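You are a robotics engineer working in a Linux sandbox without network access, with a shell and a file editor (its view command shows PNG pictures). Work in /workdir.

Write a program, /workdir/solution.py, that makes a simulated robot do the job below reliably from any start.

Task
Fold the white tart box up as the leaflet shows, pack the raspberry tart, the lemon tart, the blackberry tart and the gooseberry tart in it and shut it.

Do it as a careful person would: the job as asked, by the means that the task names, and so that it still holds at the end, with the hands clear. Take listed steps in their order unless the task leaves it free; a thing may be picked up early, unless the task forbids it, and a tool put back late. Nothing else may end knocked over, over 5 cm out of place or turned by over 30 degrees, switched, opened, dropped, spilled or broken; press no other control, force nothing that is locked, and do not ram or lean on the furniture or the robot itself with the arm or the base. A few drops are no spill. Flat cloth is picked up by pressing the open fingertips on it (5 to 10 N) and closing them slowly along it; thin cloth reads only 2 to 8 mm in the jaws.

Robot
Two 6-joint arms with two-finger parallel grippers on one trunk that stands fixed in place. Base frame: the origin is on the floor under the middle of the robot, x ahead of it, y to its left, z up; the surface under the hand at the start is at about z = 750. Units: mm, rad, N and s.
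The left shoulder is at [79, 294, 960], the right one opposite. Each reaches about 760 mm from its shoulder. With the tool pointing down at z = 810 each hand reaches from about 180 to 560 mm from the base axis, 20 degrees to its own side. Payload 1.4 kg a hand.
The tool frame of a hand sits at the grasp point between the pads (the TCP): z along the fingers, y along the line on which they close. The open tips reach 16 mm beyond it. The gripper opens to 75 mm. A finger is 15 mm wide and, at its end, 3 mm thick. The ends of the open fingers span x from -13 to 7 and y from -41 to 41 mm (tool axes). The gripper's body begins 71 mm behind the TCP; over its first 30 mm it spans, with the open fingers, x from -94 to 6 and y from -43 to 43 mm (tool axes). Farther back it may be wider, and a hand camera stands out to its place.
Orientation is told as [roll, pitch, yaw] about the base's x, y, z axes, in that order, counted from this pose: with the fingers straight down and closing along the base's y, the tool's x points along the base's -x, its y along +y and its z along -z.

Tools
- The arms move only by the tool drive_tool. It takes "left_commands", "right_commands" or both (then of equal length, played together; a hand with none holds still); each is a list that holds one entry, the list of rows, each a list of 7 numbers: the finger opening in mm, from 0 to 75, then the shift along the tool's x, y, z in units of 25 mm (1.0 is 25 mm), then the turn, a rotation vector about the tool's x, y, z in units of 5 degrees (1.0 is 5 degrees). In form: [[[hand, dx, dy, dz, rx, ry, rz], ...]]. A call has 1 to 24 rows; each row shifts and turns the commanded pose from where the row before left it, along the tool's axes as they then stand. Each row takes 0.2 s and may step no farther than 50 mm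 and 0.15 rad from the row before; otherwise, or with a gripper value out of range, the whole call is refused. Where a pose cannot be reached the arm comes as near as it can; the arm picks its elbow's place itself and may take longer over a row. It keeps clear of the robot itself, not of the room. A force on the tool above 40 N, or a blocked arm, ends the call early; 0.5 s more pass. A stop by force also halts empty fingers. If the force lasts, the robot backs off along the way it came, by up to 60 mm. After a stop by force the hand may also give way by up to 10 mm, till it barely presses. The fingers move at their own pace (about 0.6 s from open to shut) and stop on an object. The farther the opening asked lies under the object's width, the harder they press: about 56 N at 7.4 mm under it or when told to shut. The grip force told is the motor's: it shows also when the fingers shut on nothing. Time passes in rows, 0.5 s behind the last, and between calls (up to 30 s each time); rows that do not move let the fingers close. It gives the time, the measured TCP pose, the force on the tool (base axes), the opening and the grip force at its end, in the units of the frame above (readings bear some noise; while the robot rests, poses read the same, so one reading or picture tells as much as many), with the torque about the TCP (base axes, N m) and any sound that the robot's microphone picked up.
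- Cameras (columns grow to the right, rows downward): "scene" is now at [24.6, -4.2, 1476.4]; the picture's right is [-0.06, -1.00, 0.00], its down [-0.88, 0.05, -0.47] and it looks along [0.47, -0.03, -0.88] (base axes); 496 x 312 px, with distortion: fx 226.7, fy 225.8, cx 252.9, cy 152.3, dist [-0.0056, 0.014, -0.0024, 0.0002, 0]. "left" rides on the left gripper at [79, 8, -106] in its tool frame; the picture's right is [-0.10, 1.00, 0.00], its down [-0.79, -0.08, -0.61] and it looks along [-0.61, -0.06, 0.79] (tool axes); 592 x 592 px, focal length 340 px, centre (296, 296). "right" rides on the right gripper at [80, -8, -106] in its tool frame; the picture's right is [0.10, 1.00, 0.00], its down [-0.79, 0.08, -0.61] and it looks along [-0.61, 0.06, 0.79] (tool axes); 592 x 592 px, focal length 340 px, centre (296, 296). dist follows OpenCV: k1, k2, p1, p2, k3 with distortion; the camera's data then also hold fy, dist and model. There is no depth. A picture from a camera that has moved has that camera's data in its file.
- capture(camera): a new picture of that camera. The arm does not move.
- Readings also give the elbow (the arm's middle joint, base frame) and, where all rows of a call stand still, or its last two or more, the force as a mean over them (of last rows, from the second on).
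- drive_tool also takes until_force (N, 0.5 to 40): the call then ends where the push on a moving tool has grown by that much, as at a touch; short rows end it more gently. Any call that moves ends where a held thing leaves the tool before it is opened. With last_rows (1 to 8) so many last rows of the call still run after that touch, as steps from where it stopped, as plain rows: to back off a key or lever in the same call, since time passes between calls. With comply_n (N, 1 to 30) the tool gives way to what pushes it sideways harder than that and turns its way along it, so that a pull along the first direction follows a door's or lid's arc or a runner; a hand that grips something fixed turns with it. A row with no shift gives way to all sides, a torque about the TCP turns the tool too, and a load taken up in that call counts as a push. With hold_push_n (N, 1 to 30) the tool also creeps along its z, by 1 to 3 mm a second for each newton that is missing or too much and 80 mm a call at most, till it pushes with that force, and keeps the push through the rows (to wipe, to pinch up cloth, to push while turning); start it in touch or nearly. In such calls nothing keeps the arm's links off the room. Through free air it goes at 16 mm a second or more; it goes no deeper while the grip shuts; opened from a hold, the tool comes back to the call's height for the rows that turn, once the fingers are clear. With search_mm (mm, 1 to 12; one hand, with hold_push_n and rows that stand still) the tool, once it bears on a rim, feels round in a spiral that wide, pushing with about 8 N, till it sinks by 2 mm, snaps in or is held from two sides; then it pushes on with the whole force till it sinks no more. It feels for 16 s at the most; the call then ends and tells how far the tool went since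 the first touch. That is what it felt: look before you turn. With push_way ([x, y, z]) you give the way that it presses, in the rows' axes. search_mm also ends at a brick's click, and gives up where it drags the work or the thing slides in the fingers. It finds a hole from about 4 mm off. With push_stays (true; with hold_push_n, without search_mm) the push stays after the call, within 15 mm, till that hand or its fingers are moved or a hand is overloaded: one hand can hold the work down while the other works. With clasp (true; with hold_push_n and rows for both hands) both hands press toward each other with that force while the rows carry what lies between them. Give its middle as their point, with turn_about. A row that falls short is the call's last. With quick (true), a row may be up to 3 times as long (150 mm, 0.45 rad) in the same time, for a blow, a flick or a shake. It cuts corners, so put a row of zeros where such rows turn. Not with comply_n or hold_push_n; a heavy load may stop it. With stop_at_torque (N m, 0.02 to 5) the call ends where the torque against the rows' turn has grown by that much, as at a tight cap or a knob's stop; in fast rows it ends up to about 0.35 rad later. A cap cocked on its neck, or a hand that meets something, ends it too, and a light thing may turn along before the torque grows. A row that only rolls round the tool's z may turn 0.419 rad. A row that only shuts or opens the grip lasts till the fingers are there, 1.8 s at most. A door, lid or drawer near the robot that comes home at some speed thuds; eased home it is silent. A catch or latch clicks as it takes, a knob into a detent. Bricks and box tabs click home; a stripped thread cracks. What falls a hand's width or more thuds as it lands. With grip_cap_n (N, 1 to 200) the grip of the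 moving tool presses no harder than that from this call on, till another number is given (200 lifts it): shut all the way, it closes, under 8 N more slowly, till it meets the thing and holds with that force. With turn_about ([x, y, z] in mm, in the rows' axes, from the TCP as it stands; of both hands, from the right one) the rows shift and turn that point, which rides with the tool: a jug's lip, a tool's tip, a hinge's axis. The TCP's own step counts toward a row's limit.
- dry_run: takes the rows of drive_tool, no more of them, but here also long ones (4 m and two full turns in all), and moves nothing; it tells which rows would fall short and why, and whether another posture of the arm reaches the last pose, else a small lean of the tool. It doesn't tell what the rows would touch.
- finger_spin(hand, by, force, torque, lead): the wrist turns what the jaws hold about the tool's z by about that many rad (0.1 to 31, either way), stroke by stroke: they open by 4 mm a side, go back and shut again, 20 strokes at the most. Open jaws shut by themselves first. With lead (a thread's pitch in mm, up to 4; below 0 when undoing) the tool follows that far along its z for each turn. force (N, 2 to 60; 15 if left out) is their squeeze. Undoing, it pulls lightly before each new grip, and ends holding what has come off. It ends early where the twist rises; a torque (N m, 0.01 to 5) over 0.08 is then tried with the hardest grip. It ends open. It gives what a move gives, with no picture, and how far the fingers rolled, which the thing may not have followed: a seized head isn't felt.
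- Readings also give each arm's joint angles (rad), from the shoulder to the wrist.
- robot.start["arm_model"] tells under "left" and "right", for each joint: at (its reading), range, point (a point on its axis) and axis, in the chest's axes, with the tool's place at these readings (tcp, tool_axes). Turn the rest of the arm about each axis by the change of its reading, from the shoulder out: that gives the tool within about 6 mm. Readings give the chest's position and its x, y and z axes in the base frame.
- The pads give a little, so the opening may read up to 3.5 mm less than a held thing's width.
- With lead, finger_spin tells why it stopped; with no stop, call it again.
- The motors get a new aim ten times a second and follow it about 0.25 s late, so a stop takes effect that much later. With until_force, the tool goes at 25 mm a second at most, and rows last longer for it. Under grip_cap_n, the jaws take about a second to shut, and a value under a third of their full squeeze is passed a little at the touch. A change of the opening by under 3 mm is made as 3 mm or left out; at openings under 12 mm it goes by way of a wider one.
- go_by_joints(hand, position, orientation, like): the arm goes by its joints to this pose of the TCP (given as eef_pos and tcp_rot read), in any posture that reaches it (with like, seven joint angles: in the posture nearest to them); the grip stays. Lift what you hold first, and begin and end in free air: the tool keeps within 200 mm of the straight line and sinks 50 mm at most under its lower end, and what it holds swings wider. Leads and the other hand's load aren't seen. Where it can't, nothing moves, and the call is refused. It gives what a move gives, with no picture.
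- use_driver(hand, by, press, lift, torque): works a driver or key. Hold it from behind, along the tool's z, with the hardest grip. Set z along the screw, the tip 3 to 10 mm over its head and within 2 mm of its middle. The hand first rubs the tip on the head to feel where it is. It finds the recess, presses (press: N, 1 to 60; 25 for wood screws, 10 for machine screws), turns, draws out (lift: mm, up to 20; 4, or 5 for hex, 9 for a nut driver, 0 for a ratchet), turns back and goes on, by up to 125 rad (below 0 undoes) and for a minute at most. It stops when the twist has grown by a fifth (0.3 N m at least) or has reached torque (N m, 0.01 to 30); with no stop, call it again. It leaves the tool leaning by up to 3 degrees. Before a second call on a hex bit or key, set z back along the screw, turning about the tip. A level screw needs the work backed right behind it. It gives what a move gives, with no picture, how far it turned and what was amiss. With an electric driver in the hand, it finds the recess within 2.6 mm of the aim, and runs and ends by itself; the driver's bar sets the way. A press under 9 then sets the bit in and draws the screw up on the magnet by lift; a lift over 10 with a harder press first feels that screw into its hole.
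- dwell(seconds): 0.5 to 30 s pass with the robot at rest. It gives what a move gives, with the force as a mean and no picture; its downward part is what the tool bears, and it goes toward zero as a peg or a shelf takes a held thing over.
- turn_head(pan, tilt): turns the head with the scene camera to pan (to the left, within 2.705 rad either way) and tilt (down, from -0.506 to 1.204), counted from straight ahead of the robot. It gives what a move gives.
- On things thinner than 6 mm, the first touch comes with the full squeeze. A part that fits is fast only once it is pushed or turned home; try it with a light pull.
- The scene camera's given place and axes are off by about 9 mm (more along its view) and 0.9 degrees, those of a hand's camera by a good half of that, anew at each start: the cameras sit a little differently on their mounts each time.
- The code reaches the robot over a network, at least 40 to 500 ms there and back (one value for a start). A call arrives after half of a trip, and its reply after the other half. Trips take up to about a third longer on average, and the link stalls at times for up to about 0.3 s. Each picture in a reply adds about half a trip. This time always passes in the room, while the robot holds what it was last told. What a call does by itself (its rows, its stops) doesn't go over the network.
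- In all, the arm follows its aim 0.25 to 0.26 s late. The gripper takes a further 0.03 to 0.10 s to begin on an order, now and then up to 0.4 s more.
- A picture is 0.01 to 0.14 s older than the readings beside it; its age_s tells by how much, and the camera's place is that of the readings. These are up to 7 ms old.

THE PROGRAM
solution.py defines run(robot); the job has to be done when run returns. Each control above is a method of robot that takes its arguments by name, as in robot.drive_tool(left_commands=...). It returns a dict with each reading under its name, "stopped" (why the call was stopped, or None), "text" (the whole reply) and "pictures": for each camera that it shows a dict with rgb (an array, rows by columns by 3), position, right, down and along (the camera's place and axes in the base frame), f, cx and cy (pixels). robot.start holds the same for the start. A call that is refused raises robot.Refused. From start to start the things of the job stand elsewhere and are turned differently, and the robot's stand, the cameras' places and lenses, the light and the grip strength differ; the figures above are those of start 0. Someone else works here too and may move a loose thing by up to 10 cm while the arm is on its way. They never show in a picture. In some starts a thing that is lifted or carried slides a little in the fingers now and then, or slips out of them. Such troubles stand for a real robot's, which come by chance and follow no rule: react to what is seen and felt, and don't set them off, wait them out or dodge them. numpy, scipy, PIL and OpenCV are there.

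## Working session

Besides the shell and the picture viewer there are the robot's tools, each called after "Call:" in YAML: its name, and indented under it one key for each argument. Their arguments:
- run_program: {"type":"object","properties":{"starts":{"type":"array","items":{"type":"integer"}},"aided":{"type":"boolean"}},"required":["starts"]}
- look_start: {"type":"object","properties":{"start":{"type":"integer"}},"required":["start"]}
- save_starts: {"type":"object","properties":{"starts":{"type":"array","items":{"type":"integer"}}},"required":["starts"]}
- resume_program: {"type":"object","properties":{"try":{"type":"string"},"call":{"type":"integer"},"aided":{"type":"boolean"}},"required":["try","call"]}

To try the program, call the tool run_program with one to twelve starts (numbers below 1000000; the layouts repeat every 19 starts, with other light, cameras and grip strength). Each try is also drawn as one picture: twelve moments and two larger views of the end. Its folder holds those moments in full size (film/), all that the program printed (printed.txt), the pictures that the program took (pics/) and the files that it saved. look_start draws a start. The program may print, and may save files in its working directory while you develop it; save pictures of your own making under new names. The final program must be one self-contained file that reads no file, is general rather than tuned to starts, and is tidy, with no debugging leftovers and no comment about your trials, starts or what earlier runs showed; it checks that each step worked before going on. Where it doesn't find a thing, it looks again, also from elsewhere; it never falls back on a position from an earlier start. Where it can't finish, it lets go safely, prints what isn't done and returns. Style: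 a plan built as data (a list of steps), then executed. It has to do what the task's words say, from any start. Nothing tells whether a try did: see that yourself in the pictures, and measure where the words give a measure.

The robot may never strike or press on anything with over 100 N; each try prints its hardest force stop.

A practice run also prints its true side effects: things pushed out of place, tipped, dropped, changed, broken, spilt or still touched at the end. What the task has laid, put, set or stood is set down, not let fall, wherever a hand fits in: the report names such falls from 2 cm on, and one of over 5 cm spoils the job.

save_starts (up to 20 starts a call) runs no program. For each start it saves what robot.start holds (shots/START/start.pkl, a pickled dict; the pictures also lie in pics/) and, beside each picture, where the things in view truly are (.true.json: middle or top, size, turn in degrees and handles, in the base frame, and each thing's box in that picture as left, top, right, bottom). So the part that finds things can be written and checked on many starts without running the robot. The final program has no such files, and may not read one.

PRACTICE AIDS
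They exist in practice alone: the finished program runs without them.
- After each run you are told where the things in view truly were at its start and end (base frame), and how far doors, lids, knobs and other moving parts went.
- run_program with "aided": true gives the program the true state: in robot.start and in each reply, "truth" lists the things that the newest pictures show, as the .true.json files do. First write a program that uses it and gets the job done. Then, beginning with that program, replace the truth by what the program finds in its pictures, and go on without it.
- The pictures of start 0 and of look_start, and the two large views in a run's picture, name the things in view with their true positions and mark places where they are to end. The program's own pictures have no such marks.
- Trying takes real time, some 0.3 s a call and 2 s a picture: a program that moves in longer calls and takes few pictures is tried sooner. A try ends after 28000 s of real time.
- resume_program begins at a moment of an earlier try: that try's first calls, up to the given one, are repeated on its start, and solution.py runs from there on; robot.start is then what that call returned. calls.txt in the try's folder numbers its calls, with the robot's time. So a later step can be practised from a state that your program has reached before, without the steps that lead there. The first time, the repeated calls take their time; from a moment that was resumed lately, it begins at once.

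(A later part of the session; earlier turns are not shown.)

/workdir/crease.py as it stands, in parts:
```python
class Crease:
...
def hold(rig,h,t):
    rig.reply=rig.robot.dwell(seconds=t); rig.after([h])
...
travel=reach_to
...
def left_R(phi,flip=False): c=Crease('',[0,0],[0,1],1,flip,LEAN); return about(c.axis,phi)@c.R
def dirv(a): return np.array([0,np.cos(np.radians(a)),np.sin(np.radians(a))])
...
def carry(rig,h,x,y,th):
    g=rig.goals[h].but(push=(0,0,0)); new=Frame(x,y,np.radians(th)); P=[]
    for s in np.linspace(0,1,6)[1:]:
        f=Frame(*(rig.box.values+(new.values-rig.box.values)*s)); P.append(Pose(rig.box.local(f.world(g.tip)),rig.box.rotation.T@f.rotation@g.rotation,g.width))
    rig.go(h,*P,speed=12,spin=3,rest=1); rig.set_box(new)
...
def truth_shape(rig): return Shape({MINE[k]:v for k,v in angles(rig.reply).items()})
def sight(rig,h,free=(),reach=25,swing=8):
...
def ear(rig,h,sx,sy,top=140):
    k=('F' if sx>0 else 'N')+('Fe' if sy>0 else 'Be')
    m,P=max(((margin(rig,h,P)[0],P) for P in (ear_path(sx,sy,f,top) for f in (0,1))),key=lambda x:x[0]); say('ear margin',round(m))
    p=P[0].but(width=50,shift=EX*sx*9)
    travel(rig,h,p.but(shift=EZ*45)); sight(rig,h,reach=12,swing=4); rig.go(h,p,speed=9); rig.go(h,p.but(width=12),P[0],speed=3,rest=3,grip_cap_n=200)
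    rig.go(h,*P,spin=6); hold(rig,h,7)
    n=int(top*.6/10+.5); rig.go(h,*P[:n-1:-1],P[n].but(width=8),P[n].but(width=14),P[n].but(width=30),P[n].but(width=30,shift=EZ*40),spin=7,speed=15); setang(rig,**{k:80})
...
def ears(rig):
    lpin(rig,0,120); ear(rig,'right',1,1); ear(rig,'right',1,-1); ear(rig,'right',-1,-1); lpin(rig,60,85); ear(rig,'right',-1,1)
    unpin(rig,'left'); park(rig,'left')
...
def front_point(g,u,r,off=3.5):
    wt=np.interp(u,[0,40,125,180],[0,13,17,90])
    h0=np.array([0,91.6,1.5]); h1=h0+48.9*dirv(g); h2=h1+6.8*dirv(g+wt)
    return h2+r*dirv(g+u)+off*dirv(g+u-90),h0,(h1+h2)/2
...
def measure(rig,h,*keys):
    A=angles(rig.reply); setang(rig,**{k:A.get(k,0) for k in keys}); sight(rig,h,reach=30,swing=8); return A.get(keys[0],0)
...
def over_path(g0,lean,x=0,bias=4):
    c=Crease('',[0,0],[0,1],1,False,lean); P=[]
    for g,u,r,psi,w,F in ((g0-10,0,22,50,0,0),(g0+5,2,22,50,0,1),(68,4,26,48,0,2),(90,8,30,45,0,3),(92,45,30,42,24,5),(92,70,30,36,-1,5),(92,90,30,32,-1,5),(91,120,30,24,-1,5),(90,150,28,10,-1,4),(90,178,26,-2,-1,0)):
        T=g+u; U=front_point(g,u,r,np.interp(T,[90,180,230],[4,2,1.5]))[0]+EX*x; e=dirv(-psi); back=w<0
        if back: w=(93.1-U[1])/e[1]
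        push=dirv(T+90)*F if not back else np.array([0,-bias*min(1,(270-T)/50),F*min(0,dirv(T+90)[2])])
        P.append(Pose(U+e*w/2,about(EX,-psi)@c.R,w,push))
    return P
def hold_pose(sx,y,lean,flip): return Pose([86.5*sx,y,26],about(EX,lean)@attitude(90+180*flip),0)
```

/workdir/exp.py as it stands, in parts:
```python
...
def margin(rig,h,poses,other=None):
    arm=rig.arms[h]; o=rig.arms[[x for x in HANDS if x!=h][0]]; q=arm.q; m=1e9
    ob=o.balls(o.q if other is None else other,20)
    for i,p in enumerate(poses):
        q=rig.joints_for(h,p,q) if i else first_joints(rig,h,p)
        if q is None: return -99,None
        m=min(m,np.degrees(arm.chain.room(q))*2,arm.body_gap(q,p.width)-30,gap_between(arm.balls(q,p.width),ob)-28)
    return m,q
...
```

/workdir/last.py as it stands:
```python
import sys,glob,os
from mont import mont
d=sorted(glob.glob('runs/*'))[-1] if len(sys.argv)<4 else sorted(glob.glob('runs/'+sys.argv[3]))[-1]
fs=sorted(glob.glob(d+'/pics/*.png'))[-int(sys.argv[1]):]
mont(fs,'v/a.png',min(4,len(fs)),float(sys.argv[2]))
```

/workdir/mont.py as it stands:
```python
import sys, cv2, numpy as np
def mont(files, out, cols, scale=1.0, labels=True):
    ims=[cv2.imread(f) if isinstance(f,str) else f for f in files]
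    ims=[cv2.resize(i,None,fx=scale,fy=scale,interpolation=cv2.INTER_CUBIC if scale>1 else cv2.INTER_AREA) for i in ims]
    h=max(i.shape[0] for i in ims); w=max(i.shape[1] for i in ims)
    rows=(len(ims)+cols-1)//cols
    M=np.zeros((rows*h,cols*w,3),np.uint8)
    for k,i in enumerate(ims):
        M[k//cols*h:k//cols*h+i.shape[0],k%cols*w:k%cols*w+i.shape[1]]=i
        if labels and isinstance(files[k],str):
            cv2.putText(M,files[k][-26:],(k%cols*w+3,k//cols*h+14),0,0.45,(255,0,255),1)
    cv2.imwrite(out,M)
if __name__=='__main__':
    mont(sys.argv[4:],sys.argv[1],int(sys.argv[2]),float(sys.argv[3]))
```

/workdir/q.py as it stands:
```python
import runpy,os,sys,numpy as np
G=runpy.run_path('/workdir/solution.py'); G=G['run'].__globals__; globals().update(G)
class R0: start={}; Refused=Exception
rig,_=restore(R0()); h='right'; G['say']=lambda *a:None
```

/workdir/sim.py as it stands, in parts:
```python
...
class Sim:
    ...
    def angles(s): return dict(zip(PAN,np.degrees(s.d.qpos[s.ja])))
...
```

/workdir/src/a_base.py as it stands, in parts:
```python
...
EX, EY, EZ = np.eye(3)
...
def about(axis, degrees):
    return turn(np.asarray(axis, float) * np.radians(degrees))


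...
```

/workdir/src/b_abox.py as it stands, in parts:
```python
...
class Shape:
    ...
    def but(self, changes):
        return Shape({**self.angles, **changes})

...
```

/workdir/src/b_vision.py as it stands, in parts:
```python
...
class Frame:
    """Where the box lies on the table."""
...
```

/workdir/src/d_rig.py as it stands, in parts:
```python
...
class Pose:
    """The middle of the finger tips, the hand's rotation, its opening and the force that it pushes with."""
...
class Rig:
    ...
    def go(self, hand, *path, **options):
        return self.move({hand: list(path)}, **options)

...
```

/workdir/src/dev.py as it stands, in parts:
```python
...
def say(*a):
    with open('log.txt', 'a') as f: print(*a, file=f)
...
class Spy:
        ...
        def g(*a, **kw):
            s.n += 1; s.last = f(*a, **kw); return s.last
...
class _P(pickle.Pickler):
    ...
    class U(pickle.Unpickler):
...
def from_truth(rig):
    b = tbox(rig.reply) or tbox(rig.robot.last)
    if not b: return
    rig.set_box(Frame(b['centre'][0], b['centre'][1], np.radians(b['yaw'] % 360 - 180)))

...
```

View /workdir/runs/052_start14/film.png

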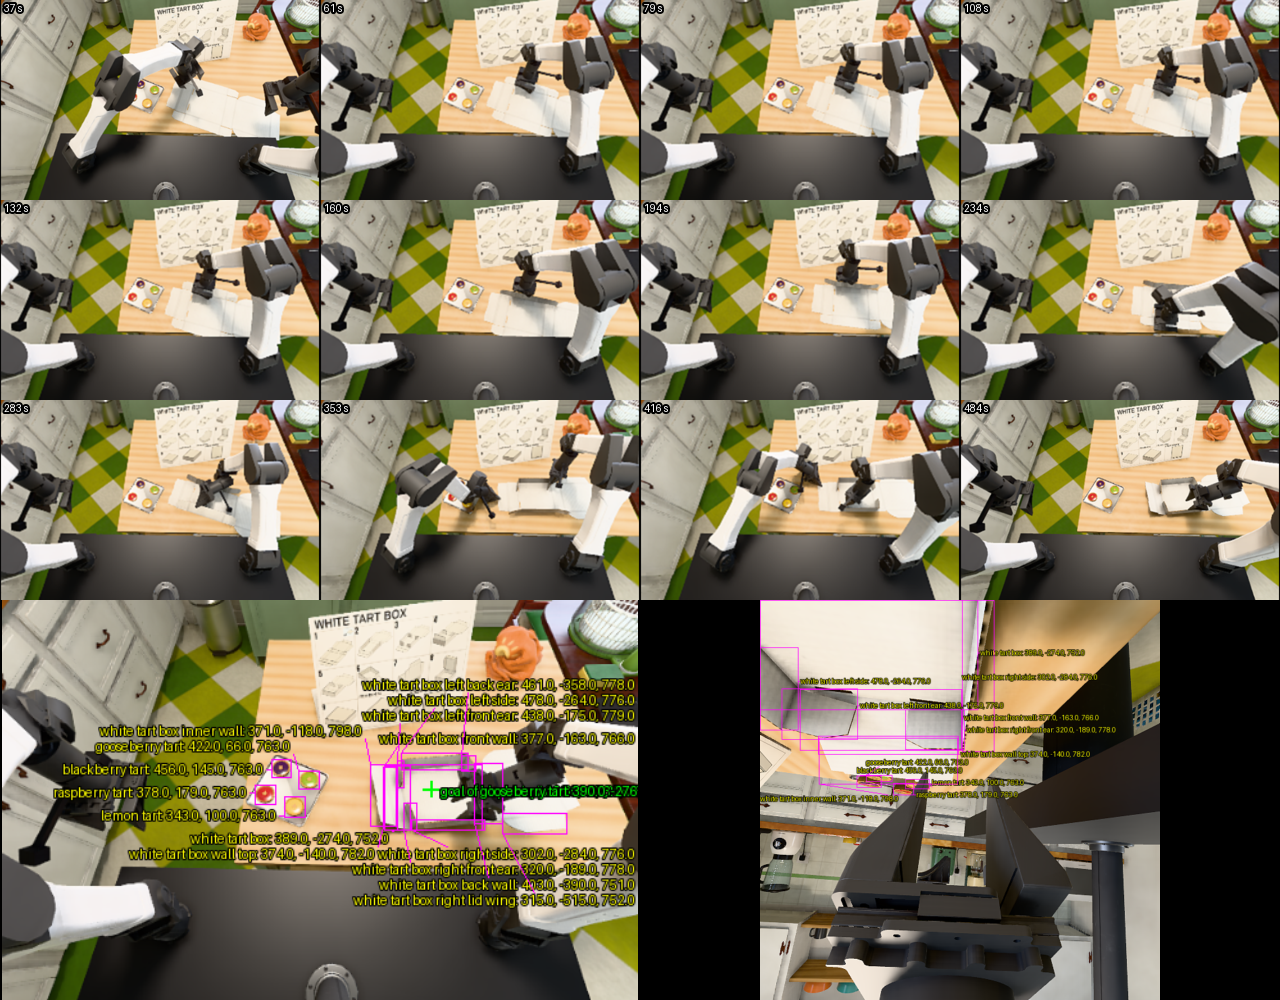

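View /workdir/start0/pics/000_scene.png

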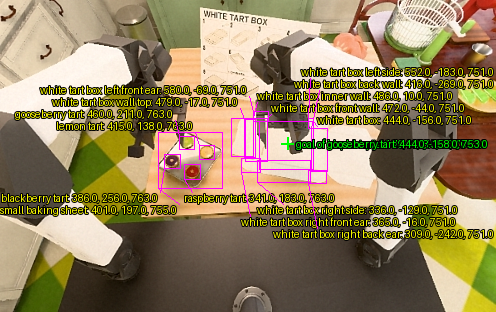

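```bash
cd /workdir; cat >> crease.py <<'E'
def hold_side(rig,h,sx,y,lean,place=None,N=10):
    k='near side' if sx<0 else 'far side'; a=rig.shape.angles[k]
    f=[f for f in (0,1) if hold_pose(sx,y,lean,f).rotation[2,0]<0][0]; g=hold_pose(sx,y,lean,f); p=g.but(shift=EX*sx*30*np.cos(np.radians(a)))
    travel(rig,h,p.but(width=50,shift=EZ*60),110); sight(rig,h,reach=25,swing=6); rig.go(h,p.but(width=50),speed=10)
    rig.go(h,p.but(width=14),g,rest=3,grip_cap_n=200)
    if place: carry(rig,h,*place)
    rig.go(h,g.but(push=-N*EZ),rest=1)
E
./x 052 199 <<'E'
rig.shape=truth_shape(rig); from_truth(rig)
hold_side(rig,h,-1,-40,30,(370,-190,0))
P=over_path(36,15)
travel(rig,'left',P[0].but(shift=[0,20,70]),120); sight(rig,'left',reach=25,swing=6)
rig.go('left',P[0].but(shift=[0,25,10]),P[0],speed=8)
for p in P[1:]: rig.go('left',p,speed=4,grip_cap_n=200)
rig.go('left',P[-1].but(width=0),rest=4); hold(rig,'left',3)
rig.go('left',P[-1].but(width=16),rest=2); rig.go('left',P[-1].but(width=30),rest=2); rig.go('left',rig.goals['left'].but(shift=EZ*70),speed=12); sight(rig,'left')
E
```

```text
runs/052_start14/ck_at_199.pkl
FAKE FAIL Trouble('the right hand cannot reach [-106.  -22.  110.] of the box') ['reach_to:rig.go(h,a,*mid,b,p,spin=7.5)', 'go:return self.move({hand: list(path)}, **options)', 'move:planned = {hand: self.rows_for(hand, path) for hand, path in poses.items()}']
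```

Call:
resume_program:
  try: "052_start14"
  call: 199
  aided: true

```text
start 14: the program crashed; ended at 483 s after 0 calls; force stops 0; side effects: none; picture: runs/054_start14/film.png
truly, at the start (base frame, mm): white tart box middle [350.0, -206.0, 751.0], turned 161.0 degrees; raspberry tart middle [378.0, 179.0, 763.0], turned -114.0 degrees; white tart box inside top [349.0, -208.0, 753.0], turned 161.0 degrees; lemon tart middle [343.0, 100.0, 763.0], turned -114.0 degrees; blackberry tart middle [456.0, 145.0, 763.0], turned -114.0 degrees; gooseberry tart middle [422.0, 66.0, 763.0], turned -114.0 degrees; small baking sheet middle [400.0, 123.0, 755.0], turned -114.0 degrees; white tart box right front ear middle [284.0, -59.0, 751.0], turned to -0.0 degrees (shut 90.0, open 0.0); white tart box right side middle [245.0, -170.0, 751.0], turned to 0.0 degrees (shut 90.0, open 0.0); white tart box front wall middle [388.0, -96.0, 751.0], turned to -0.0 degrees (shut 90.0, open 0.0); white tart box wall top middle [397.0, -70.0, 751.0], turned to -0.0 degrees (shut 90.0, open 0.0); white tart box inner wall middle [406.0, -44.0, 751.0], turned to 0.0 degrees (shut 90.0, open 0.0); white tart box right back ear middle [207.0, -279.0, 751.0], turned to 0.0 degrees (shut 90.0, open 0.0); white tart box left front ear middle [493.0, -131.0, 751.0], turned to -0.0 degrees (shut 90.0, open 0.0); white tart box left side middle [455.0, -242.0, 751.0], turned to 0.0 degrees (shut 90.0, open 0.0); white tart box back wall middle [312.0, -316.0, 751.0], turned to -0.0 degrees (shut 90.0, open 0.0)
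truly, at the end (base frame, mm): white tart box middle [389.0, -274.0, 752.0], turned -173.0 degrees; raspberry tart middle [378.0, 179.0, 763.0], turned -114.0 degrees; white tart box inside top [390.0, -276.0, 753.0], turned -173.0 degrees; lemon tart middle [343.0, 100.0, 763.0], turned -114.0 degrees; blackberry tart middle [456.0, 145.0, 763.0], turned -114.0 degrees; gooseberry tart middle [422.0, 66.0, 763.0], turned -114.0 degrees; white tart box right side middle [302.0, -284.0, 776.0], turned to 86.9 degrees (shut 90.0, open 0.0); white tart box right front ear middle [320.0, -189.0, 778.0], turned to 82.4 degrees (shut 90.0, open 0.0); white tart box front wall middle [377.0, -163.0, 766.0], turned to 34.9 degrees (shut 90.0, open 0.0); white tart box wall top middle [374.0, -140.0, 782.0], turned to 1.0 degrees (shut 90.0, open 0.0); white tart box inner wall middle [371.0, -118.0, 798.0], turned to 0.2 degrees (shut 90.0, open 0.0); white tart box back wall middle [403.0, -390.0, 751.0], turned to -0.0 degrees (shut 90.0, open 0.0); white tart box left front ear middle [438.0, -175.0, 779.0], turned to 81.5 degrees (shut 90.0, open 0.0); white tart box left side middle [478.0, -264.0, 776.0], turned to 84.9 degrees (shut 90.0, open 0.0); white tart box left back ear middle [461.0, -358.0, 778.0], turned to 82.3 degrees (shut 90.0, open 0.0); white tart box right lid wing middle [315.0, -515.0, 752.0], turned to 0.5 degrees (shut 90.0, open 0.0)
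truly, parts that move: white tart box right front ear turns from 90 (shut) to 0 (open) degrees: -0 at the start, -0 to 82.4 on the way, 82.4 at the end; white tart box right side turns from 90 (shut) to 0 (open) degrees: 0 at the start, 0 to 86.9 on the way, 86.9 at the end; white tart box front wall turns from 90 (shut) to 0 (open) degrees: -0 at the start, -0 to 34.9 on the way, 34.9 at the end; white tart box wall top turns from 90 (shut) to 0 (open) degrees: -0 at the start, -0 to 1 on the way, 1 at the end; white tart box inner wall turns from 90 (shut) to 0 (open) degrees: 0 at the start, 0 to 0.2 on the way, 0.2 at the end; white tart box right back ear turns from 90 (shut) to 0 (open) degrees: 0 at the start, 0 to 81.5 on the way, 81.5 at the end; white tart box left front ear turns from 90 (shut) to 0 (open) degrees: -0 at the start, -0 to 81.5 on the way, 81.5 at the end; white tart box left side turns from 90 (shut) to 0 (open) degrees: 0 at the start, 0 to 84.9 on the way, 84.9 at the end
Traceback (most recent call last):
  File "solution.py", line 1104, in run
    hold_side(rig,h,-1,-40,30,(370,-190,0))
    ~~~~~~~~~^^^^^^^^^^^^^^^^^^^^^^^^^^^^^^
  File "solution.py", line 1097, in hold_side
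    travel(rig,h,p.but(width=50,shift=EZ*60),110); sight(rig,h,reach=25,swing=6); rig.go(h,p.but(width=50),speed=10)
    ~~~~~~^^^^^^^^^^^^^^^^^^^^^^^^^^^^^^^^^^^^^^^
  File "solution.py", line 831, in reach_to
    rig.go(h,a,*mid,b,p,spin=7.5)
    ~~~~~~^^^^^^^^^^^^^^^^^^^^^^^
  File "solution.py", line 673, in go
    return self.move({hand: list(path)}, **options)
           ~~~~~~~~~^^^^^^^^^^^^^^^^^^^^^^^^^^^^^^^
  File "solution.py", line 643, in move
    planned = {hand: self.rows_for(hand, path) for hand, path in poses.items()}
                     ~~~~~~~~~~~~~^^^^^^^^^^^^
  File "solution.py", line 630, in rows_for
    raise Trouble(f"the {hand} hand cannot reach {np.round(pose.tip)} of the box")
<run_path>.Trouble: the right hand cannot reach [-88. -40. 110.] of the box
```

```bash
cd /workdir; W=220 S='s/ M\[[^ ]*//g; s/ r\[[^ ]*//g; s/ tilt\[.*\]//; s/\.[0-9]([],])/\1/g; s/ r g\[[^ ]* e/ r e/; s/ [FN]Be[0-9]+//g' ./lg 30
```

```text
/workdir/runs/054_start14
<run_path>.Trouble: the right hand cannot reach [-88. -40. 110.] of the boxtail: cannot open '/workdir/runs/054_start14/log.txt' for reading: No such file or directory
```

```bash
cd /workdir; cat > t6.py <<'E'
exec(open('q.py').read())
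for bx in ((389,-274,7),(370,-190,0),(370,-190,-10)):
  rig.box=Frame(bx[0],bx[1],np.radians(bx[2]))
  for y,l in ((-40,30),(-40,20),(-20,30),(0,30),(20,40),(-40,10),(-40,0)):
    print(bx,y,l,[[round(margin(rig,'right',[hold_pose(-1,y,l,f).but(shift=EZ*z)])[0]) for z in (0,50,80)] for f in (0,1)],[hold_pose(-1,y,l,f).rotation[2,0].round(1) for f in (0,1)])
E
python3 t6.py
```

```text
(389, -274, 7) -40 30 [[3, 3, 3], [84, 64, 51]] [np.float64(-0.5), np.float64(0.5)]
(389, -274, 7) -40 20 [[20, 20, 20], [96, 74, 60]] [np.float64(-0.3), np.float64(0.3)]
(389, -274, 7) -20 30 [[12, 12, 12], [90, 69, 56]] [np.float64(-0.5), np.float64(0.5)]
(389, -274, 7) 0 30 [[21, 21, 21], [93, 74, 60]] [np.float64(-0.5), np.float64(0.5)]
(389, -274, 7) 20 40 [[11, 11, 11], [91, 70, 57]] [np.float64(-0.6), np.float64(0.6)]
(389, -274, 7) -40 10 [[37, 37, 37], [88, 82, 68]] [np.float64(-0.2), np.float64(0.2)]
(389, -274, 7) -40 0 [[52, 52, 52], [80, 88, 73]] [np.float64(0.0), np.float64(0.0)]
(370, -190, 0) -40 30 [[59, 67, 67], [65, 70, 76]] [np.float64(-0.5), np.float64(0.5)]
(370, -190, 0) -40 20 [[62, 73, 80], [61, 69, 74]] [np.float64(-0.3), np.float64(0.3)]
(370, -190, 0) -20 30 [[59, 70, 78], [61, 67, 72]] [np.float64(-0.5), np.float64(0.5)]
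(370, -190, 0) 0 30 [[59, 70, 78], [58, 64, 68]] [np.float64(-0.5), np.float64(0.5)]
(370, -190, 0) 20 40 [[55, 65, 73], [58, 61, 66]] [np.float64(-0.6), np.float64(0.6)]
(370, -190, 0) -40 10 [[67, 77, 78], [59, 59, 59]] [np.float64(-0.2), np.float64(0.2)]
(370, -190, 0) -40 0 [[72, 84, 74], [43, 43, 43]] [np.float64(0.0), np.float64(0.0)]
(370, -190, -10) -40 30 [[49, 60, 69], [40, 47, 58]] [np.float64(-0.5), np.float64(0.5)]
(370, -190, -10) -40 20 [[56, 68, 77], [42, 45, 45]] [np.float64(-0.3), np.float64(0.3)]
(370, -190, -10) -20 30 [[51, 62, 71], [43, 48, 48]] [np.float64(-0.5), np.float64(0.5)]
(370, -190, -10) 0 30 [[53, 64, 73], [35, 35, 35]] [np.float64(-0.5), np.float64(0.5)]
(370, -190, -10) 20 40 [[46, 56, 64], [33, 33, 33]] [np.float64(-0.6), np.float64(0.6)]
(370, -190, -10) -40 10 [[66, 77, 82], [29, 29, 29]] [np.float64(-0.2), np.float64(0.2)]
(370, -190, -10) -40 0 [[69, 88, 73], [14, 14, 14]] [np.float64(0.0), np.float64(0.0)]
```

```bash
cd /workdir; cat > t6.py <<'E'
exec(open('q.py').read())
for bx in ((370,-190,0),(370,-170,-5),(350,-200,-5)):
  rig.box=Frame(bx[0],bx[1],np.radians(bx[2]))
  for y,l,f in ((-40,30,0),(-40,20,0),(-55,20,0),(-55,40,1)):
    rig.arms['left'].q=np.array([0.5,.6,1.5,.9,1.57,0]); mr,qr=margin(rig,'right',[hold_pose(-1,y,l,f)])
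    print(bx,y,l,f,round(mr),[round(margin(rig,'left',over_path(36,lean),qr)[0]) for lean in (0,15,30)])
E
python3 t6.py
```

```text
(370, -190, 0) -40 30 0 59 [-99, 22, 10]
(370, -190, 0) -40 20 0 62 [-99, 7, -12]
(370, -190, 0) -55 20 0 61 [-99, 19, 5]
(370, -190, 0) -55 40 1 64 [-99, 56, 45]
(370, -170, -5) -40 30 0 54 [-99, 22, 10]
(370, -170, -5) -40 20 0 60 [-99, 7, -15]
(370, -170, -5) -55 20 0 58 [-99, 19, 2]
(370, -170, -5) -55 40 1 50 [-99, 67, 53]
(350, -200, -5) -40 30 0 45 [-99, 22, 10]
(350, -200, -5) -40 20 0 48 [-99, 7, -14]
(350, -200, -5) -55 20 0 47 [-99, 19, 4]
(350, -200, -5) -55 40 1 29 [-99, 58, 33]
```

```bash
cd /workdir; sed -i 's/^def hold_side(rig,h,sx,y,lean,place=None,N=10):/def hold_side(rig,h,sx,y,lean,f,place=None,N=10):/; s/^    f=\[f for f in (0,1) if hold_pose(sx,y,lean,f).rotation\[2,0\]<0\]\[0\]; g=hold_pose/    g=hold_pose/' crease.py
./x 052 199 <<'E'
rig.shape=truth_shape(rig); from_truth(rig)
hold_side(rig,h,-1,-35,35,1,(370,-180,-3))
P=over_path(36,15)
travel(rig,'left',P[0].but(shift=[0,20,70]),120); sight(rig,'left',reach=25,swing=6)
rig.go('left',P[0].but(shift=[0,25,10]),P[0],speed=8)
for p in P[1:]: rig.go('left',p,speed=4,grip_cap_n=200)
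rig.go('left',P[-1].but(width=0),rest=4); hold(rig,'left',3)
rig.go('left',P[-1].but(width=16),rest=2); rig.go('left',P[-1].but(width=30),rest=2); rig.go('left',rig.goals['left'].but(shift=EZ*70),speed=12); sight(rig,'left')
E
```

```text
runs/052_start14/ck_at_199.pkl
fake ok
```

Call:
resume_program:
  try: "052_start14"
  call: 199
  aided: true

```text
start 14: the program ran to its end; ended at 532 s after 25 calls; force stops 0; side effects: tart box right side is still touched; tart box right back ear is still touched; picture: runs/055_start14/film.png
truly, at the start (base frame, mm): white tart box middle [350.0, -206.0, 751.0], turned 161.0 degrees; raspberry tart middle [378.0, 179.0, 763.0], turned -114.0 degrees; white tart box inside top [349.0, -208.0, 753.0], turned 161.0 degrees; lemon tart middle [343.0, 100.0, 763.0], turned -114.0 degrees; blackberry tart middle [456.0, 145.0, 763.0], turned -114.0 degrees; gooseberry tart middle [422.0, 66.0, 763.0], turned -114.0 degrees; small baking sheet middle [400.0, 123.0, 755.0], turned -114.0 degrees; white tart box right front ear middle [284.0, -59.0, 751.0], turned to -0.0 degrees (shut 90.0, open 0.0); white tart box right side middle [245.0, -170.0, 751.0], turned to 0.0 degrees (shut 90.0, open 0.0); white tart box front wall middle [388.0, -96.0, 751.0], turned to -0.0 degrees (shut 90.0, open 0.0); white tart box wall top middle [397.0, -70.0, 751.0], turned to -0.0 degrees (shut 90.0, open 0.0); white tart box inner wall middle [406.0, -44.0, 751.0], turned to 0.0 degrees (shut 90.0, open 0.0); white tart box right back ear middle [207.0, -279.0, 751.0], turned to 0.0 degrees (shut 90.0, open 0.0); white tart box left front ear middle [493.0, -131.0, 751.0], turned to -0.0 degrees (shut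 90.0, open 0.0); white tart box left side middle [455.0, -242.0, 751.0], turned to 0.0 degrees (shut 90.0, open 0.0); white tart box back wall middle [312.0, -316.0, 751.0], turned to -0.0 degrees (shut 90.0, open 0.0)
truly, at the end (base frame, mm): white tart box middle [388.0, -185.0, 752.0], turned 175.0 degrees; white tart box inside top [387.0, -187.0, 753.0], turned 175.0 degrees; lemon tart middle [343.0, 100.0, 763.0], turned -114.0 degrees; gooseberry tart middle [422.0, 66.0, 763.0], turned -114.0 degrees; white tart box right side middle [300.0, -178.0, 776.0], turned to 86.8 degrees (shut 90.0, open 0.0); white tart box inner wall middle [397.0, -72.0, 821.0], turned to 1.2 degrees (shut 90.0, open 0.0); white tart box right back ear middle [320.0, -264.0, 777.0], turned to 98.3 degrees (shut 90.0, open 0.0); white tart box wall top middle [398.0, -65.0, 794.0], turned to 50.2 degrees (shut 90.0, open 0.0); white tart box front wall middle [397.0, -79.0, 771.0], turned to 52.6 degrees (shut 90.0, open 0.0); white tart box right front ear middle [337.0, -90.0, 778.0], turned to 85.0 degrees (shut 90.0, open 0.0); white tart box left front ear middle [453.0, -100.0, 777.0], turned to 85.7 degrees (shut 90.0, open 0.0); white tart box back wall middle [378.0, -301.0, 751.0], turned to 0.0 degrees (shut 90.0, open 0.0); white tart box left side middle [475.0, -193.0, 776.0], turned to 87.8 degrees (shut 90.0, open 0.0); white tart box left back ear middle [440.0, -282.0, 777.0], turned to 81.7 degrees (shut 90.0, open 0.0); white tart box right lid wing middle [267.0, -406.0, 752.0], turned to 0.5 degrees (shut 90.0, open 0.0); white tart box lid middle [368.0, -412.0, 752.0], turned to -0.0 degrees (shut 90.0, open 0.0)
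truly, parts that move: white tart box right front ear turns from 90 (shut) to 0 (open) degrees: -0 at the start, -0 to 145.4 on the way, 85 at the end; white tart box right side turns from 90 (shut) to 0 (open) degrees: 0 at the start, 0 to 92 on the way, 86.8 at the end; white tart box front wall turns from 90 (shut) to 0 (open) degrees: -0 at the start, -0 to 93 on the way, 52.6 at the end; white tart box wall top turns from 90 (shut) to 0 (open) degrees: -0 at the start, -0 to 89.9 on the way, 50.2 at the end; white tart box inner wall turns from 90 (shut) to 0 (open) degrees: 0 at the start, -0.4 to 13.3 on the way, 1.2 at the end; white tart box right back ear turns from 90 (shut) to 0 (open) degrees: 0 at the start, 0 to 98.9 on the way, 98.3 at the end; white tart box left front ear turns from 90 (shut) to 0 (open) degrees: -0 at the start, -0 to 119 on the way, 85.7 at the end; white tart box left side turns from 90 (shut) to 0 (open) degrees: 0 at the start, 0 to 87.8 on the way, 87.8 at the end
```

```bash
cd /workdir; W=220 S='s/ M\[[^ ]*//g; s/ r\[[^ ]*//g; s/ tilt\[.*\]//; s/\.[0-9]([],])/\1/g; s/ r g\[[^ ]* e/ r e/; s/ [FN]Be[0-9]+//g' ./lg 30
```

```text
/workdir/runs/055_start14
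#200 r e[0,0,-2] w49 F[2,-2,-1] G0 B389,-274,752,7 FFe82 FS85 FW35 NFe82 NS87 WT1 
#201 r e[0,1,-3] w49 F[2,-2,0] G0 B389,-274,752,7 FFe82 FS85 FW35 NFe82 NS87 WT1 
  sight 0.70 54 tip[-93, -32, 83] vs truth[-5, 1, 1] yaw-1.0
#203 r e[3,8,13] w49 F[-2,-1,16] G0 B389,-274,751,7 FFe82 FS85 FW35 NFe88 NS92 WT1 
#204 r e[5,11,16] w3 F[-2,0,16] G53 B395,-278,753,3 tilt1 FFe81 FS85 FW34 NFe86 NS90 
#205 r e[15,4,13] w2 F[-2,-12,32] G53 B386,-188,752,-4 FFe81 FS85 FW34 NFe82 NS86 
#206 r e[17,9,13] w2 F[0,-8,38] G53 B387,-186,751,-5 FFe81 FS85 FW34 NFe82 NS86 
#207 l g[0,183,102] e[-4,2,-0] w0 F[1,0,3] G40 r e[16,9,13] w2 F[0,-6,35] G53 B387,-186,752,-5 FFe81 FW34 NFe82 NS86 
  sight 0.74 103 tip[-27, 191, 102] vs truth[1, 1, 0] yaw0.6
#209 l g[0,163,32] e[-0,1,2] w0 F[-3,1,2] G42 r e[16,10,13] w2 F[1,-3,35] G53 B387,-185,752,-5 FFe81 FW34 NFe82 NS86 
#210 l g[0,152,50] e[-2,-0,3] w0 F[5,-1,-4] G42 r e[16,10,13] w2 F[0,-4,35] G53 B387,-185,752,-5 FFe81 FW44 IW1 NFe82 NS86 WT1 
#211 l g[0,124,77] e[-1,-1,3] w0 F[0,1,-5] G41 r e[16,10,13] w2 F[0,-2,35] G53 B387,-185,752,-5 FFe86 FS83 FW68 IW3 NFe87 NS86 WT4 
#212 l g[0,91,87] e[-1,-4,6] w0 F[-5,5,0] G41 r e[16,10,13] w2 F[1,-2,35] G53 B387,-185,752,-5 FFe90 FS83 FW90 IW4 NFe90 NS86 WT5 
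#213 l g[0,77,72] e[-1,-2,5] w24 F[-2,4,6] G1 r e[17,10,13] w2 F[0,-2,34] G53 B387,-185,751,-5 FFe92 FS83 FW91 IW13 NFe91 NS86 WT26 
#214 l g[0,77,56] e[-0,-6,10] w41 F[-4,8,12] G0 r e[17,10,13] w2 F[-1,-3,34] G53 B387,-185,751,-5 FFe95 FS83 FW91 IW9 NFe99 NS86 WT43 
#215 l g[0,75,47] e[-1,-7,17] w41 F[-4,12,22] G0 r e[17,10,13] w2 F[-1,-4,34] G53 B387,-185,751,-5 FFe108 FS83 FW92 IW3 NFe131 NS86 WT50 
#216 l g[0,78,36] e[-2,-9,20] w33 F[-4,14,28] G0 r e[17,10,13] w2 F[0,-2,34] G53 B387,-185,751,-5 FFe119 FS82 FW93 IW2 NFe145 NS86 WT69 
#217 l g[0,82,29] e[-2,-10,22] w23 F[-3,7,26] G0 r e[17,10,13] w2 F[-1,-2,35] G53 B387,-185,751,-5 FFe118 FS82 FW93 NFe145 NS86 WT75 
#218 l g[0,88,25] e[-1,-11,23] w11 F[-3,2,28] G0 r e[17,10,13] w2 F[-1,-2,36] G53 B388,-185,751,-5 FFe119 FS83 FW93 IW9 NFe141 NS86 WT72 
#219 l g[0,88,25] e[-0,-12,22] w0 F[-1,-1,26] G41 r e[17,10,13] w2 F[1,-2,33] G53 B388,-185,751,-5 FFe119 FS87 FW92 IW6 NFe125 NS86 WT80 
#220 l g[0,88,25] e[-0,-12,21] w0 F[-1,0,23] G41 r e[18,10,13] w2 F[1,-2,33] G53 B388,-185,751,-5 FFe119 FS87 FW92 IW6 NFe125 NS87 WT81 
#221 l g[0,88,25] e[-0,-14,21] w15 F[-3,-1,25] G0 r e[18,10,13] w2 F[2,-2,32] G53 B388,-185,751,-5 FFe112 FS88 FW88 IW5 NFe121 NS87 WT86 
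#222 l g[0,88,25] e[0,-16,22] w30 F[-5,0,24] G0 r e[18,10,13] w2 F[1,-2,32] G53 B388,-185,751,-5 FFe104 FS88 FW83 IW5 NFe115 NS87 WT90 
#223 l g[0,88,95] e[-0,0,4] w30 F[-5,5,-1] G0 r e[18,10,13] w2 F[0,-1,34] G53 B388,-185,752,-5 FFe86 FS88 FW53 IW1 NFe85 NS87 WT50 
  sight 0.13 18 tip[-41, 97, 98] vs truth[-39, 10, -0] yaw-2.9
```

```bash
cd /workdir; ls runs/055_start14/pics runs/055_start14/film; grep -E "^#21[3-7]" runs/055_start14/log.txt | cut -c1-110; python3 last.py 3 0.8
```

```text
runs/055_start14/film:
00_480s.png
01_480s.png
02_480s.png
03_506s.png
04_506s.png
05_506s.png
06_506s.png
07_506s.png
08_506s.png
09_532s.png
10_532s.png
11_532s.png

runs/055_start14/pics:
247_right.json
247_right.png
253_left.json
253_left.png
270_left.json
270_left.png
#213 l g[0,77,72] e[-1.4,-2.8,5.7] w24 F[-2,4,6] r[-1,0,0] M[-3,1,-2] G1 r g[-103,-32,26] e[17.0,10.5,13.7] w2
#214 l g[0,77,56] e[-0.9,-6.1,10.6] w41 F[-4,8,12] r[-2,0,0] M[7,0,1] G0 r g[-103,-32,26] e[17.1,10.5,13.7] w2
#215 l g[0,75,47] e[-1.8,-7.7,17.5] w41 F[-4,12,22] r[-3,0,-1] M[31,-1,3] G0 r g[-103,-32,26] e[17.4,10.5,13.5
#216 l g[0,78,36] e[-2.8,-9.6,20.9] w33 F[-4,14,28] r[-4,0,-1] M[41,-2,3] G0 r g[-103,-32,26] e[17.5,10.4,13.5
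#217 l g[0,82,29] e[-2.3,-10.0,22.1] w23 F[-3,7,26] r[-3,0,-1] M[18,-2,7] G0 r g[-103,-32,26] e[17.5,10.4,13.6
```

View /workdir/v/a.png

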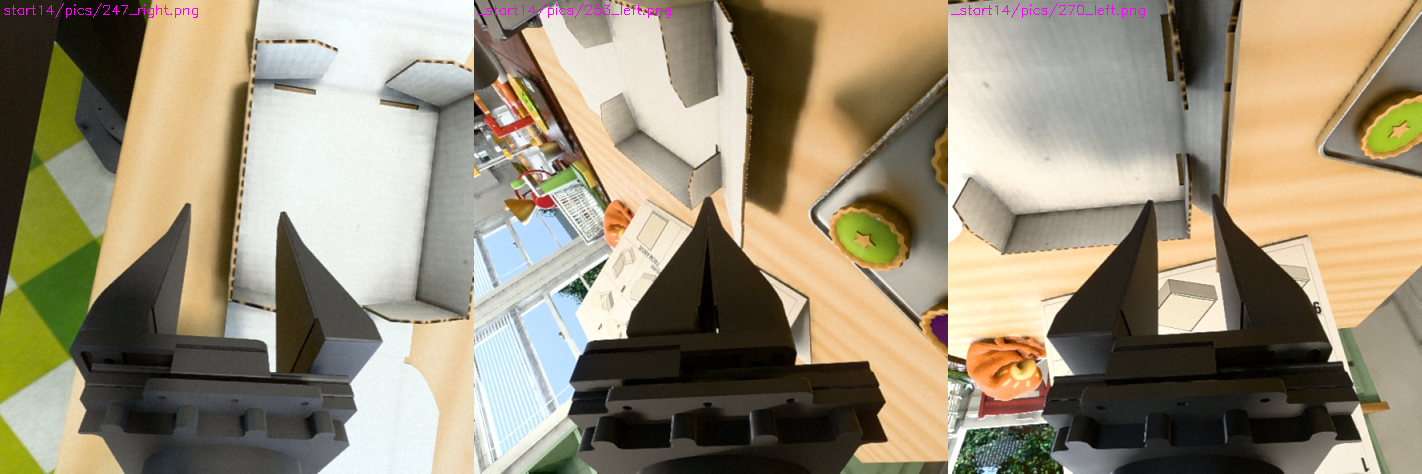

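```bash
cd /workdir
cat >> crease.py <<'E'
def iw_pose(g,u,r,w,flip,x=0,T=None): return Pose(front_point(g,u,r,0)[0]+EX*x,left_R((g+u if T is None else T)-90,flip),w)
def crease_inner(rig,h,g0,top=145,r=24):
    o=[]
    for f in (0,1):
        for T0 in (60,75,90):
            x=25*(1 if left_R(0,f)[0,0]>0 else -1)
            m=margin(rig,h,[iw_pose(g0,0,r,70,f,x,T0).but(shift=EZ*50)]+[iw_pose(g0,T-g0,r,0,f,x) for T in np.linspace(T0,top,6)])[0]
            o.append((min(m,30)-(T0-60)/5,m,f,T0,x))
    _,m,f,T0,x=max(o); say('inner',round(m),f,T0,x)
    p=iw_pose(g0,0,r,70,f,x,T0)
    travel(rig,h,p.but(shift=dirv(T0)*55),110); sight(rig,h,reach=25,swing=6); rig.go(h,p,speed=8)
    rig.go(h,p.but(width=40),iw_pose(g0,(T0-g0)/2,r,20,f,x,T0),iw_pose(g0,T0-g0,r,0,f,x),rest=3,grip_cap_n=200,speed=3)
    rig.go(h,*[iw_pose(g0,T-g0,r,0,f,x) for T in np.arange(T0,top+.1,5)],speed=99); hold(rig,h,6)
    u=.64*(top-g0-12)
    rig.go(h,*[iw_pose(g0,T-g0,r,0,f,x) for T in np.linspace(top,g0+u,9)],speed=99)
    rig.go(h,iw_pose(g0,u,r,14,f,x),iw_pose(g0,u,r,40,f,x),iw_pose(g0,u,r,40,f,x),iw_pose(g0,u,r+45,40,f,x),speed=15)
def over_path(g0,u0,lean,x=0,bias=4):
    c=Crease('',[0,0],[0,1],1,False,lean); P=[]
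    for g,u,r,psi,w,F in ((g0-12,u0,26,50,20,0),(g0+5,u0+3,28,50,20,1),(68,u0+8,30,48,24,2),(90,u0+16,30,42,30,3),(92,90,30,32,-1,5),(91,120,30,24,-1,5),(90,150,28,10,-1,4),(90,178,26,-2,-1,0)):
        T=g+u; U=front_point(g,u,r,np.interp(T,[90,180,230],[4,2,1.5]))[0]+EX*x; e=dirv(-psi); back=w<0
        if back: w=(93.1-U[1])/e[1]
        push=dirv(T+90)*F if not back else np.array([0,-bias*min(1,(270-T)/50),F*min(0,dirv(T+90)[2])])
        P.append(Pose(U+e*w/2,about(EX,-psi)@c.R,w,push))
    return P
E
./x 052 199 <<'E'
rig.shape=truth_shape(rig); from_truth(rig)
crease_inner(rig,h,35); measure(rig,h,'FW','WT','IW')
hold_side(rig,h,-1,0,35,1,(370,-180,-3))
P=over_path(35,55,15)
travel(rig,'left',P[0].but(shift=[0,20,60]),120); sight(rig,'left',reach=25,swing=6)
rig.go('left',P[0].but(shift=[0,15,10]),P[0],speed=8)
for p in P[1:]: rig.go('left',p,speed=4,grip_cap_n=200)
rig.go('left',P[-1].but(width=0),rest=4); hold(rig,'left',3)
rig.go('left',P[-1].but(width=16),rest=2); rig.go('left',P[-1].but(width=30),rest=2); rig.go('left',rig.goals['left'].but(shift=EZ*70),speed=12); sight(rig,'left')
E
```

```text
runs/052_start14/ck_at_199.pkl
fake ok
```

Call:
resume_program:
  try: "052_start14"
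  call: 199
  aided: true

```text
start 14: the program ran to its end; ended at 551 s after 31 calls; force stops 0; side effects: tart box right side is still touched; tart box right back ear is still touched; picture: runs/056_start14/film.png
truly, at the start (base frame, mm): white tart box middle [350.0, -206.0, 751.0], turned 161.0 degrees; raspberry tart middle [378.0, 179.0, 763.0], turned -114.0 degrees; white tart box inside top [349.0, -208.0, 753.0], turned 161.0 degrees; lemon tart middle [343.0, 100.0, 763.0], turned -114.0 degrees; blackberry tart middle [456.0, 145.0, 763.0], turned -114.0 degrees; gooseberry tart middle [422.0, 66.0, 763.0], turned -114.0 degrees; small baking sheet middle [400.0, 123.0, 755.0], turned -114.0 degrees; white tart box right front ear middle [284.0, -59.0, 751.0], turned to -0.0 degrees (shut 90.0, open 0.0); white tart box right side middle [245.0, -170.0, 751.0], turned to 0.0 degrees (shut 90.0, open 0.0); white tart box front wall middle [388.0, -96.0, 751.0], turned to -0.0 degrees (shut 90.0, open 0.0); white tart box wall top middle [397.0, -70.0, 751.0], turned to -0.0 degrees (shut 90.0, open 0.0); white tart box inner wall middle [406.0, -44.0, 751.0], turned to 0.0 degrees (shut 90.0, open 0.0); white tart box right back ear middle [207.0, -279.0, 751.0], turned to 0.0 degrees (shut 90.0, open 0.0); white tart box left front ear middle [493.0, -131.0, 751.0], turned to -0.0 degrees (shut 90.0, open 0.0); white tart box left side middle [455.0, -242.0, 751.0], turned to 0.0 degrees (shut 90.0, open 0.0); white tart box back wall middle [312.0, -316.0, 751.0], turned to -0.0 degrees (shut 90.0, open 0.0)
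truly, at the end (base frame, mm): white tart box middle [383.0, -179.0, 751.0], turned 175.0 degrees; white tart box inside top [383.0, -180.0, 753.0], turned 175.0 degrees; lemon tart middle [343.0, 100.0, 763.0], turned -114.0 degrees; blackberry tart middle [456.0, 145.0, 763.0], turned -114.0 degrees; gooseberry tart middle [422.0, 66.0, 763.0], turned -114.0 degrees; white tart box right side middle [298.0, -171.0, 776.0], turned to 91.8 degrees (shut 90.0, open 0.0); white tart box inner wall middle [393.0, -68.0, 814.0], turned to 76.1 degrees (shut 90.0, open 0.0); white tart box wall top middle [394.0, -55.0, 793.0], turned to 1.5 degrees (shut 90.0, open 0.0); white tart box right back ear middle [316.0, -249.0, 775.0], turned to 116.2 degrees (shut 90.0, open 0.0); white tart box right front ear middle [335.0, -85.0, 775.0], turned to 88.5 degrees (shut 90.0, open 0.0); white tart box front wall middle [393.0, -72.0, 771.0], turned to 51.4 degrees (shut 90.0, open 0.0); white tart box left front ear middle [450.0, -93.0, 778.0], turned to 84.2 degrees (shut 90.0, open 0.0); white tart box back wall middle [373.0, -295.0, 752.0], turned to 0.0 degrees (shut 90.0, open 0.0); white tart box left side middle [471.0, -187.0, 776.0], turned to 86.1 degrees (shut 90.0, open 0.0); white tart box left back ear middle [436.0, -276.0, 778.0], turned to 81.7 degrees (shut 90.0, open 0.0); white tart box right lid wing middle [262.0, -400.0, 752.0], turned to 0.6 degrees (shut 90.0, open 0.0)
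truly, parts that move: white tart box right front ear turns from 90 (shut) to 0 (open) degrees: -0 at the start, -0 to 89.9 on the way, 88.5 at the end; white tart box right side turns from 90 (shut) to 0 (open) degrees: 0 at the start, 0 to 92.1 on the way, 91.8 at the end; white tart box front wall turns from 90 (shut) to 0 (open) degrees: -0 at the start, -0 to 90.4 on the way, 51.4 at the end; white tart box wall top turns from 90 (shut) to 0 (open) degrees: -0 at the start, -0 to 13.3 on the way, 1.5 at the end; white tart box inner wall turns from 90 (shut) to 0 (open) degrees: 0 at the start, 0 to 129.3 on the way, 76.1 at the end; white tart box right back ear turns from 90 (shut) to 0 (open) degrees: 0 at the start, 0 to 116.2 on the way, 116.2 at the end; white tart box left front ear turns from 90 (shut) to 0 (open) degrees: -0 at the start, -0 to 90.7 on the way, 84.2 at the end; white tart box left side turns from 90 (shut) to 0 (open) degrees: 0 at the start, 0 to 86.1 on the way, 86.1 at the end
```

```bash
cd /workdir; W=220 S='s/ M\[[^ ]*//g; s/ r\[[^ ]*//g; s/ tilt\[.*\]//; s/\.[0-9]([],])/\1/g; s/ r g\[[^ ]* e/ r e/; s/ [FN]Be[0-9]+//g; s/ G[0-9]+//g; s/( l g.*) r e\[[^B]*/\1 /' ./lg 40
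```

```text
/workdir/runs/056_start14
inner 44 0 75 -25
#200 r e[2,0,1] w71 F[-2,-2,1] B389,-274,752,7 FFe82 FS85 FW35 NFe82 NS87 WT1 
  sight 0.88 65 tip[-29, 174, 102] vs truth[-7, 3, 0] yaw-1.2
#202 r e[3,-1,0] w71 F[-1,0,2] B389,-274,752,7 FFe82 FS85 FW35 NFe82 NS87 WT1 
#203 r e[1,-2,0] w6 F[4,6,3] B385,-290,752,6 FFe81 FS85 FW32 IW16 NFe82 NS87 WT13 
#204 r e[1,0,1] w2 F[-4,1,3] B382,-272,752,4 tilt1 FFe81 FS85 FW34 IW102 NFe82 NS87 WT10 
#205 r e[0,1,2] w2 F[3,-1,1] B381,-272,752,5 tilt1 FFe81 FS85 FW35 IW102 NFe82 NS87 WT9 
#206 r e[2,4,1] w2 F[-4,-1,0] B386,-273,754,6 tilt1 FFe81 FS85 FW30 IW68 NFe82 NS87 WT2 
#207 r e[4,0,-2] w40 F[0,2,-2] B386,-276,752,6 FFe81 FS85 FW29 IW59 NFe82 NS87 WT1 
  sight 0.79 85 tip[-21, 129, 103] vs truth[-8, 4, 2] yaw-0.5
#209 r e[-0,2,-1] w49 F[-1,0,3] B386,-276,752,6 FFe81 FS85 FW29 IW59 NFe82 NS87 WT1 
  sight 0.68 58 tip[-87, 2, 87] vs truth[-5, 3, 3] yaw0.0
#211 r e[2,8,14] w48 F[-5,-5,28] B386,-276,751,6 FFe81 FS85 FW29 IW59 NFe88 NS92 WT1 
#212 r e[8,10,18] w3 F[-1,-3,26] B394,-277,752,3 FFe81 FS85 FW29 IW59 NFe88 NS92 WT1 
#213 r e[15,5,17] w3 F[0,-10,26] B382,-182,751,-4 FFe81 FS85 FW29 IW59 NFe84 NS90 WT1 
#214 r e[16,9,17] w3 F[-2,-9,34] B383,-181,751,-5 FFe81 FS85 FW29 IW59 NFe85 NS90 WT1 
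#215 l g[0,178,102] e[-5,2,1] w20 F[0,1,3] B383,-180,751,-5 FFe81 FW29 IW59 NFe86 NS90 WT1 
  sight 0.41 65 tip[-25, 189, 102] vs truth[-0, 11, -0] yaw0.0
#217 l g[0,158,42] e[-3,1,1] w20 F[-3,2,2] B383,-180,751,-5 FFe81 FW29 IW59 NFe86 NS91 WT1 
#218 l g[0,139,59] e[-0,-0,3] w20 F[0,0,-4] B383,-180,751,-5 FFe81 FW39 IW59 NFe87 NS91 WT1 
#219 l g[0,102,69] e[-0,1,1] w23 F[-3,3,1] B383,-180,751,-5 FFe84 FS83 FW57 IW72 NFe88 NS91 WT3 
#220 l g[0,73,59] e[-1,-4,7] w28 F[-4,4,6] B383,-180,751,-5 FFe89 FS83 FW84 IW97 NFe89 NS91 WT8 
#221 l g[0,75,47] e[-0,-16,15] w41 F[-3,3,7] B383,-180,751,-5 FFe91 FS83 FW90 IW112 NFe90 NS91 WT11 
#222 l g[0,78,36] e[1,-22,15] w34 F[-3,3,6] B383,-180,751,-5 FFe90 FS84 FW90 IW118 NFe90 NS91 WT9 
#223 l g[0,82,29] e[3,-26,13] w22 F[-4,2,4] B383,-180,751,-5 FFe89 FS84 FW89 IW119 NFe90 NS91 WT8 
#224 l g[0,88,25] e[2,-25,9] w11 F[-5,1,3] B383,-180,751,-5 FFe90 FS85 FW90 IW125 NFe90 NS91 WT9 
#225 l g[0,88,25] e[2,-19,7] w0 F[-2,1,2] B383,-180,751,-5 FFe90 FS85 FW90 IW126 NFe90 NS92 WT9 
#226 l g[0,88,25] e[2,-19,7] w0 F[-3,0,2] B383,-179,751,-5 FFe90 FS86 FW90 IW126 NFe90 NS92 WT9 
#227 l g[0,88,25] e[3,-25,8] w16 F[-5,1,2] B383,-179,751,-5 FFe90 FS86 FW90 IW128 NFe90 NS92 WT10 
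#228 l g[0,88,25] e[3,-30,8] w29 F[-1,-6,4] B383,-179,751,-5 FFe90 FS86 FW90 IW129 NFe90 NS92 WT10 
#229 l g[0,88,95] e[-1,-2,-0] w30 F[0,0,-3] B383,-179,751,-5 FFe84 FS86 FW51 IW76 NFe88 NS92 WT2 
  sight 0.43 42 tip[-17, 73, 93] vs truth[-0, -9, -1] yaw-2.1
```

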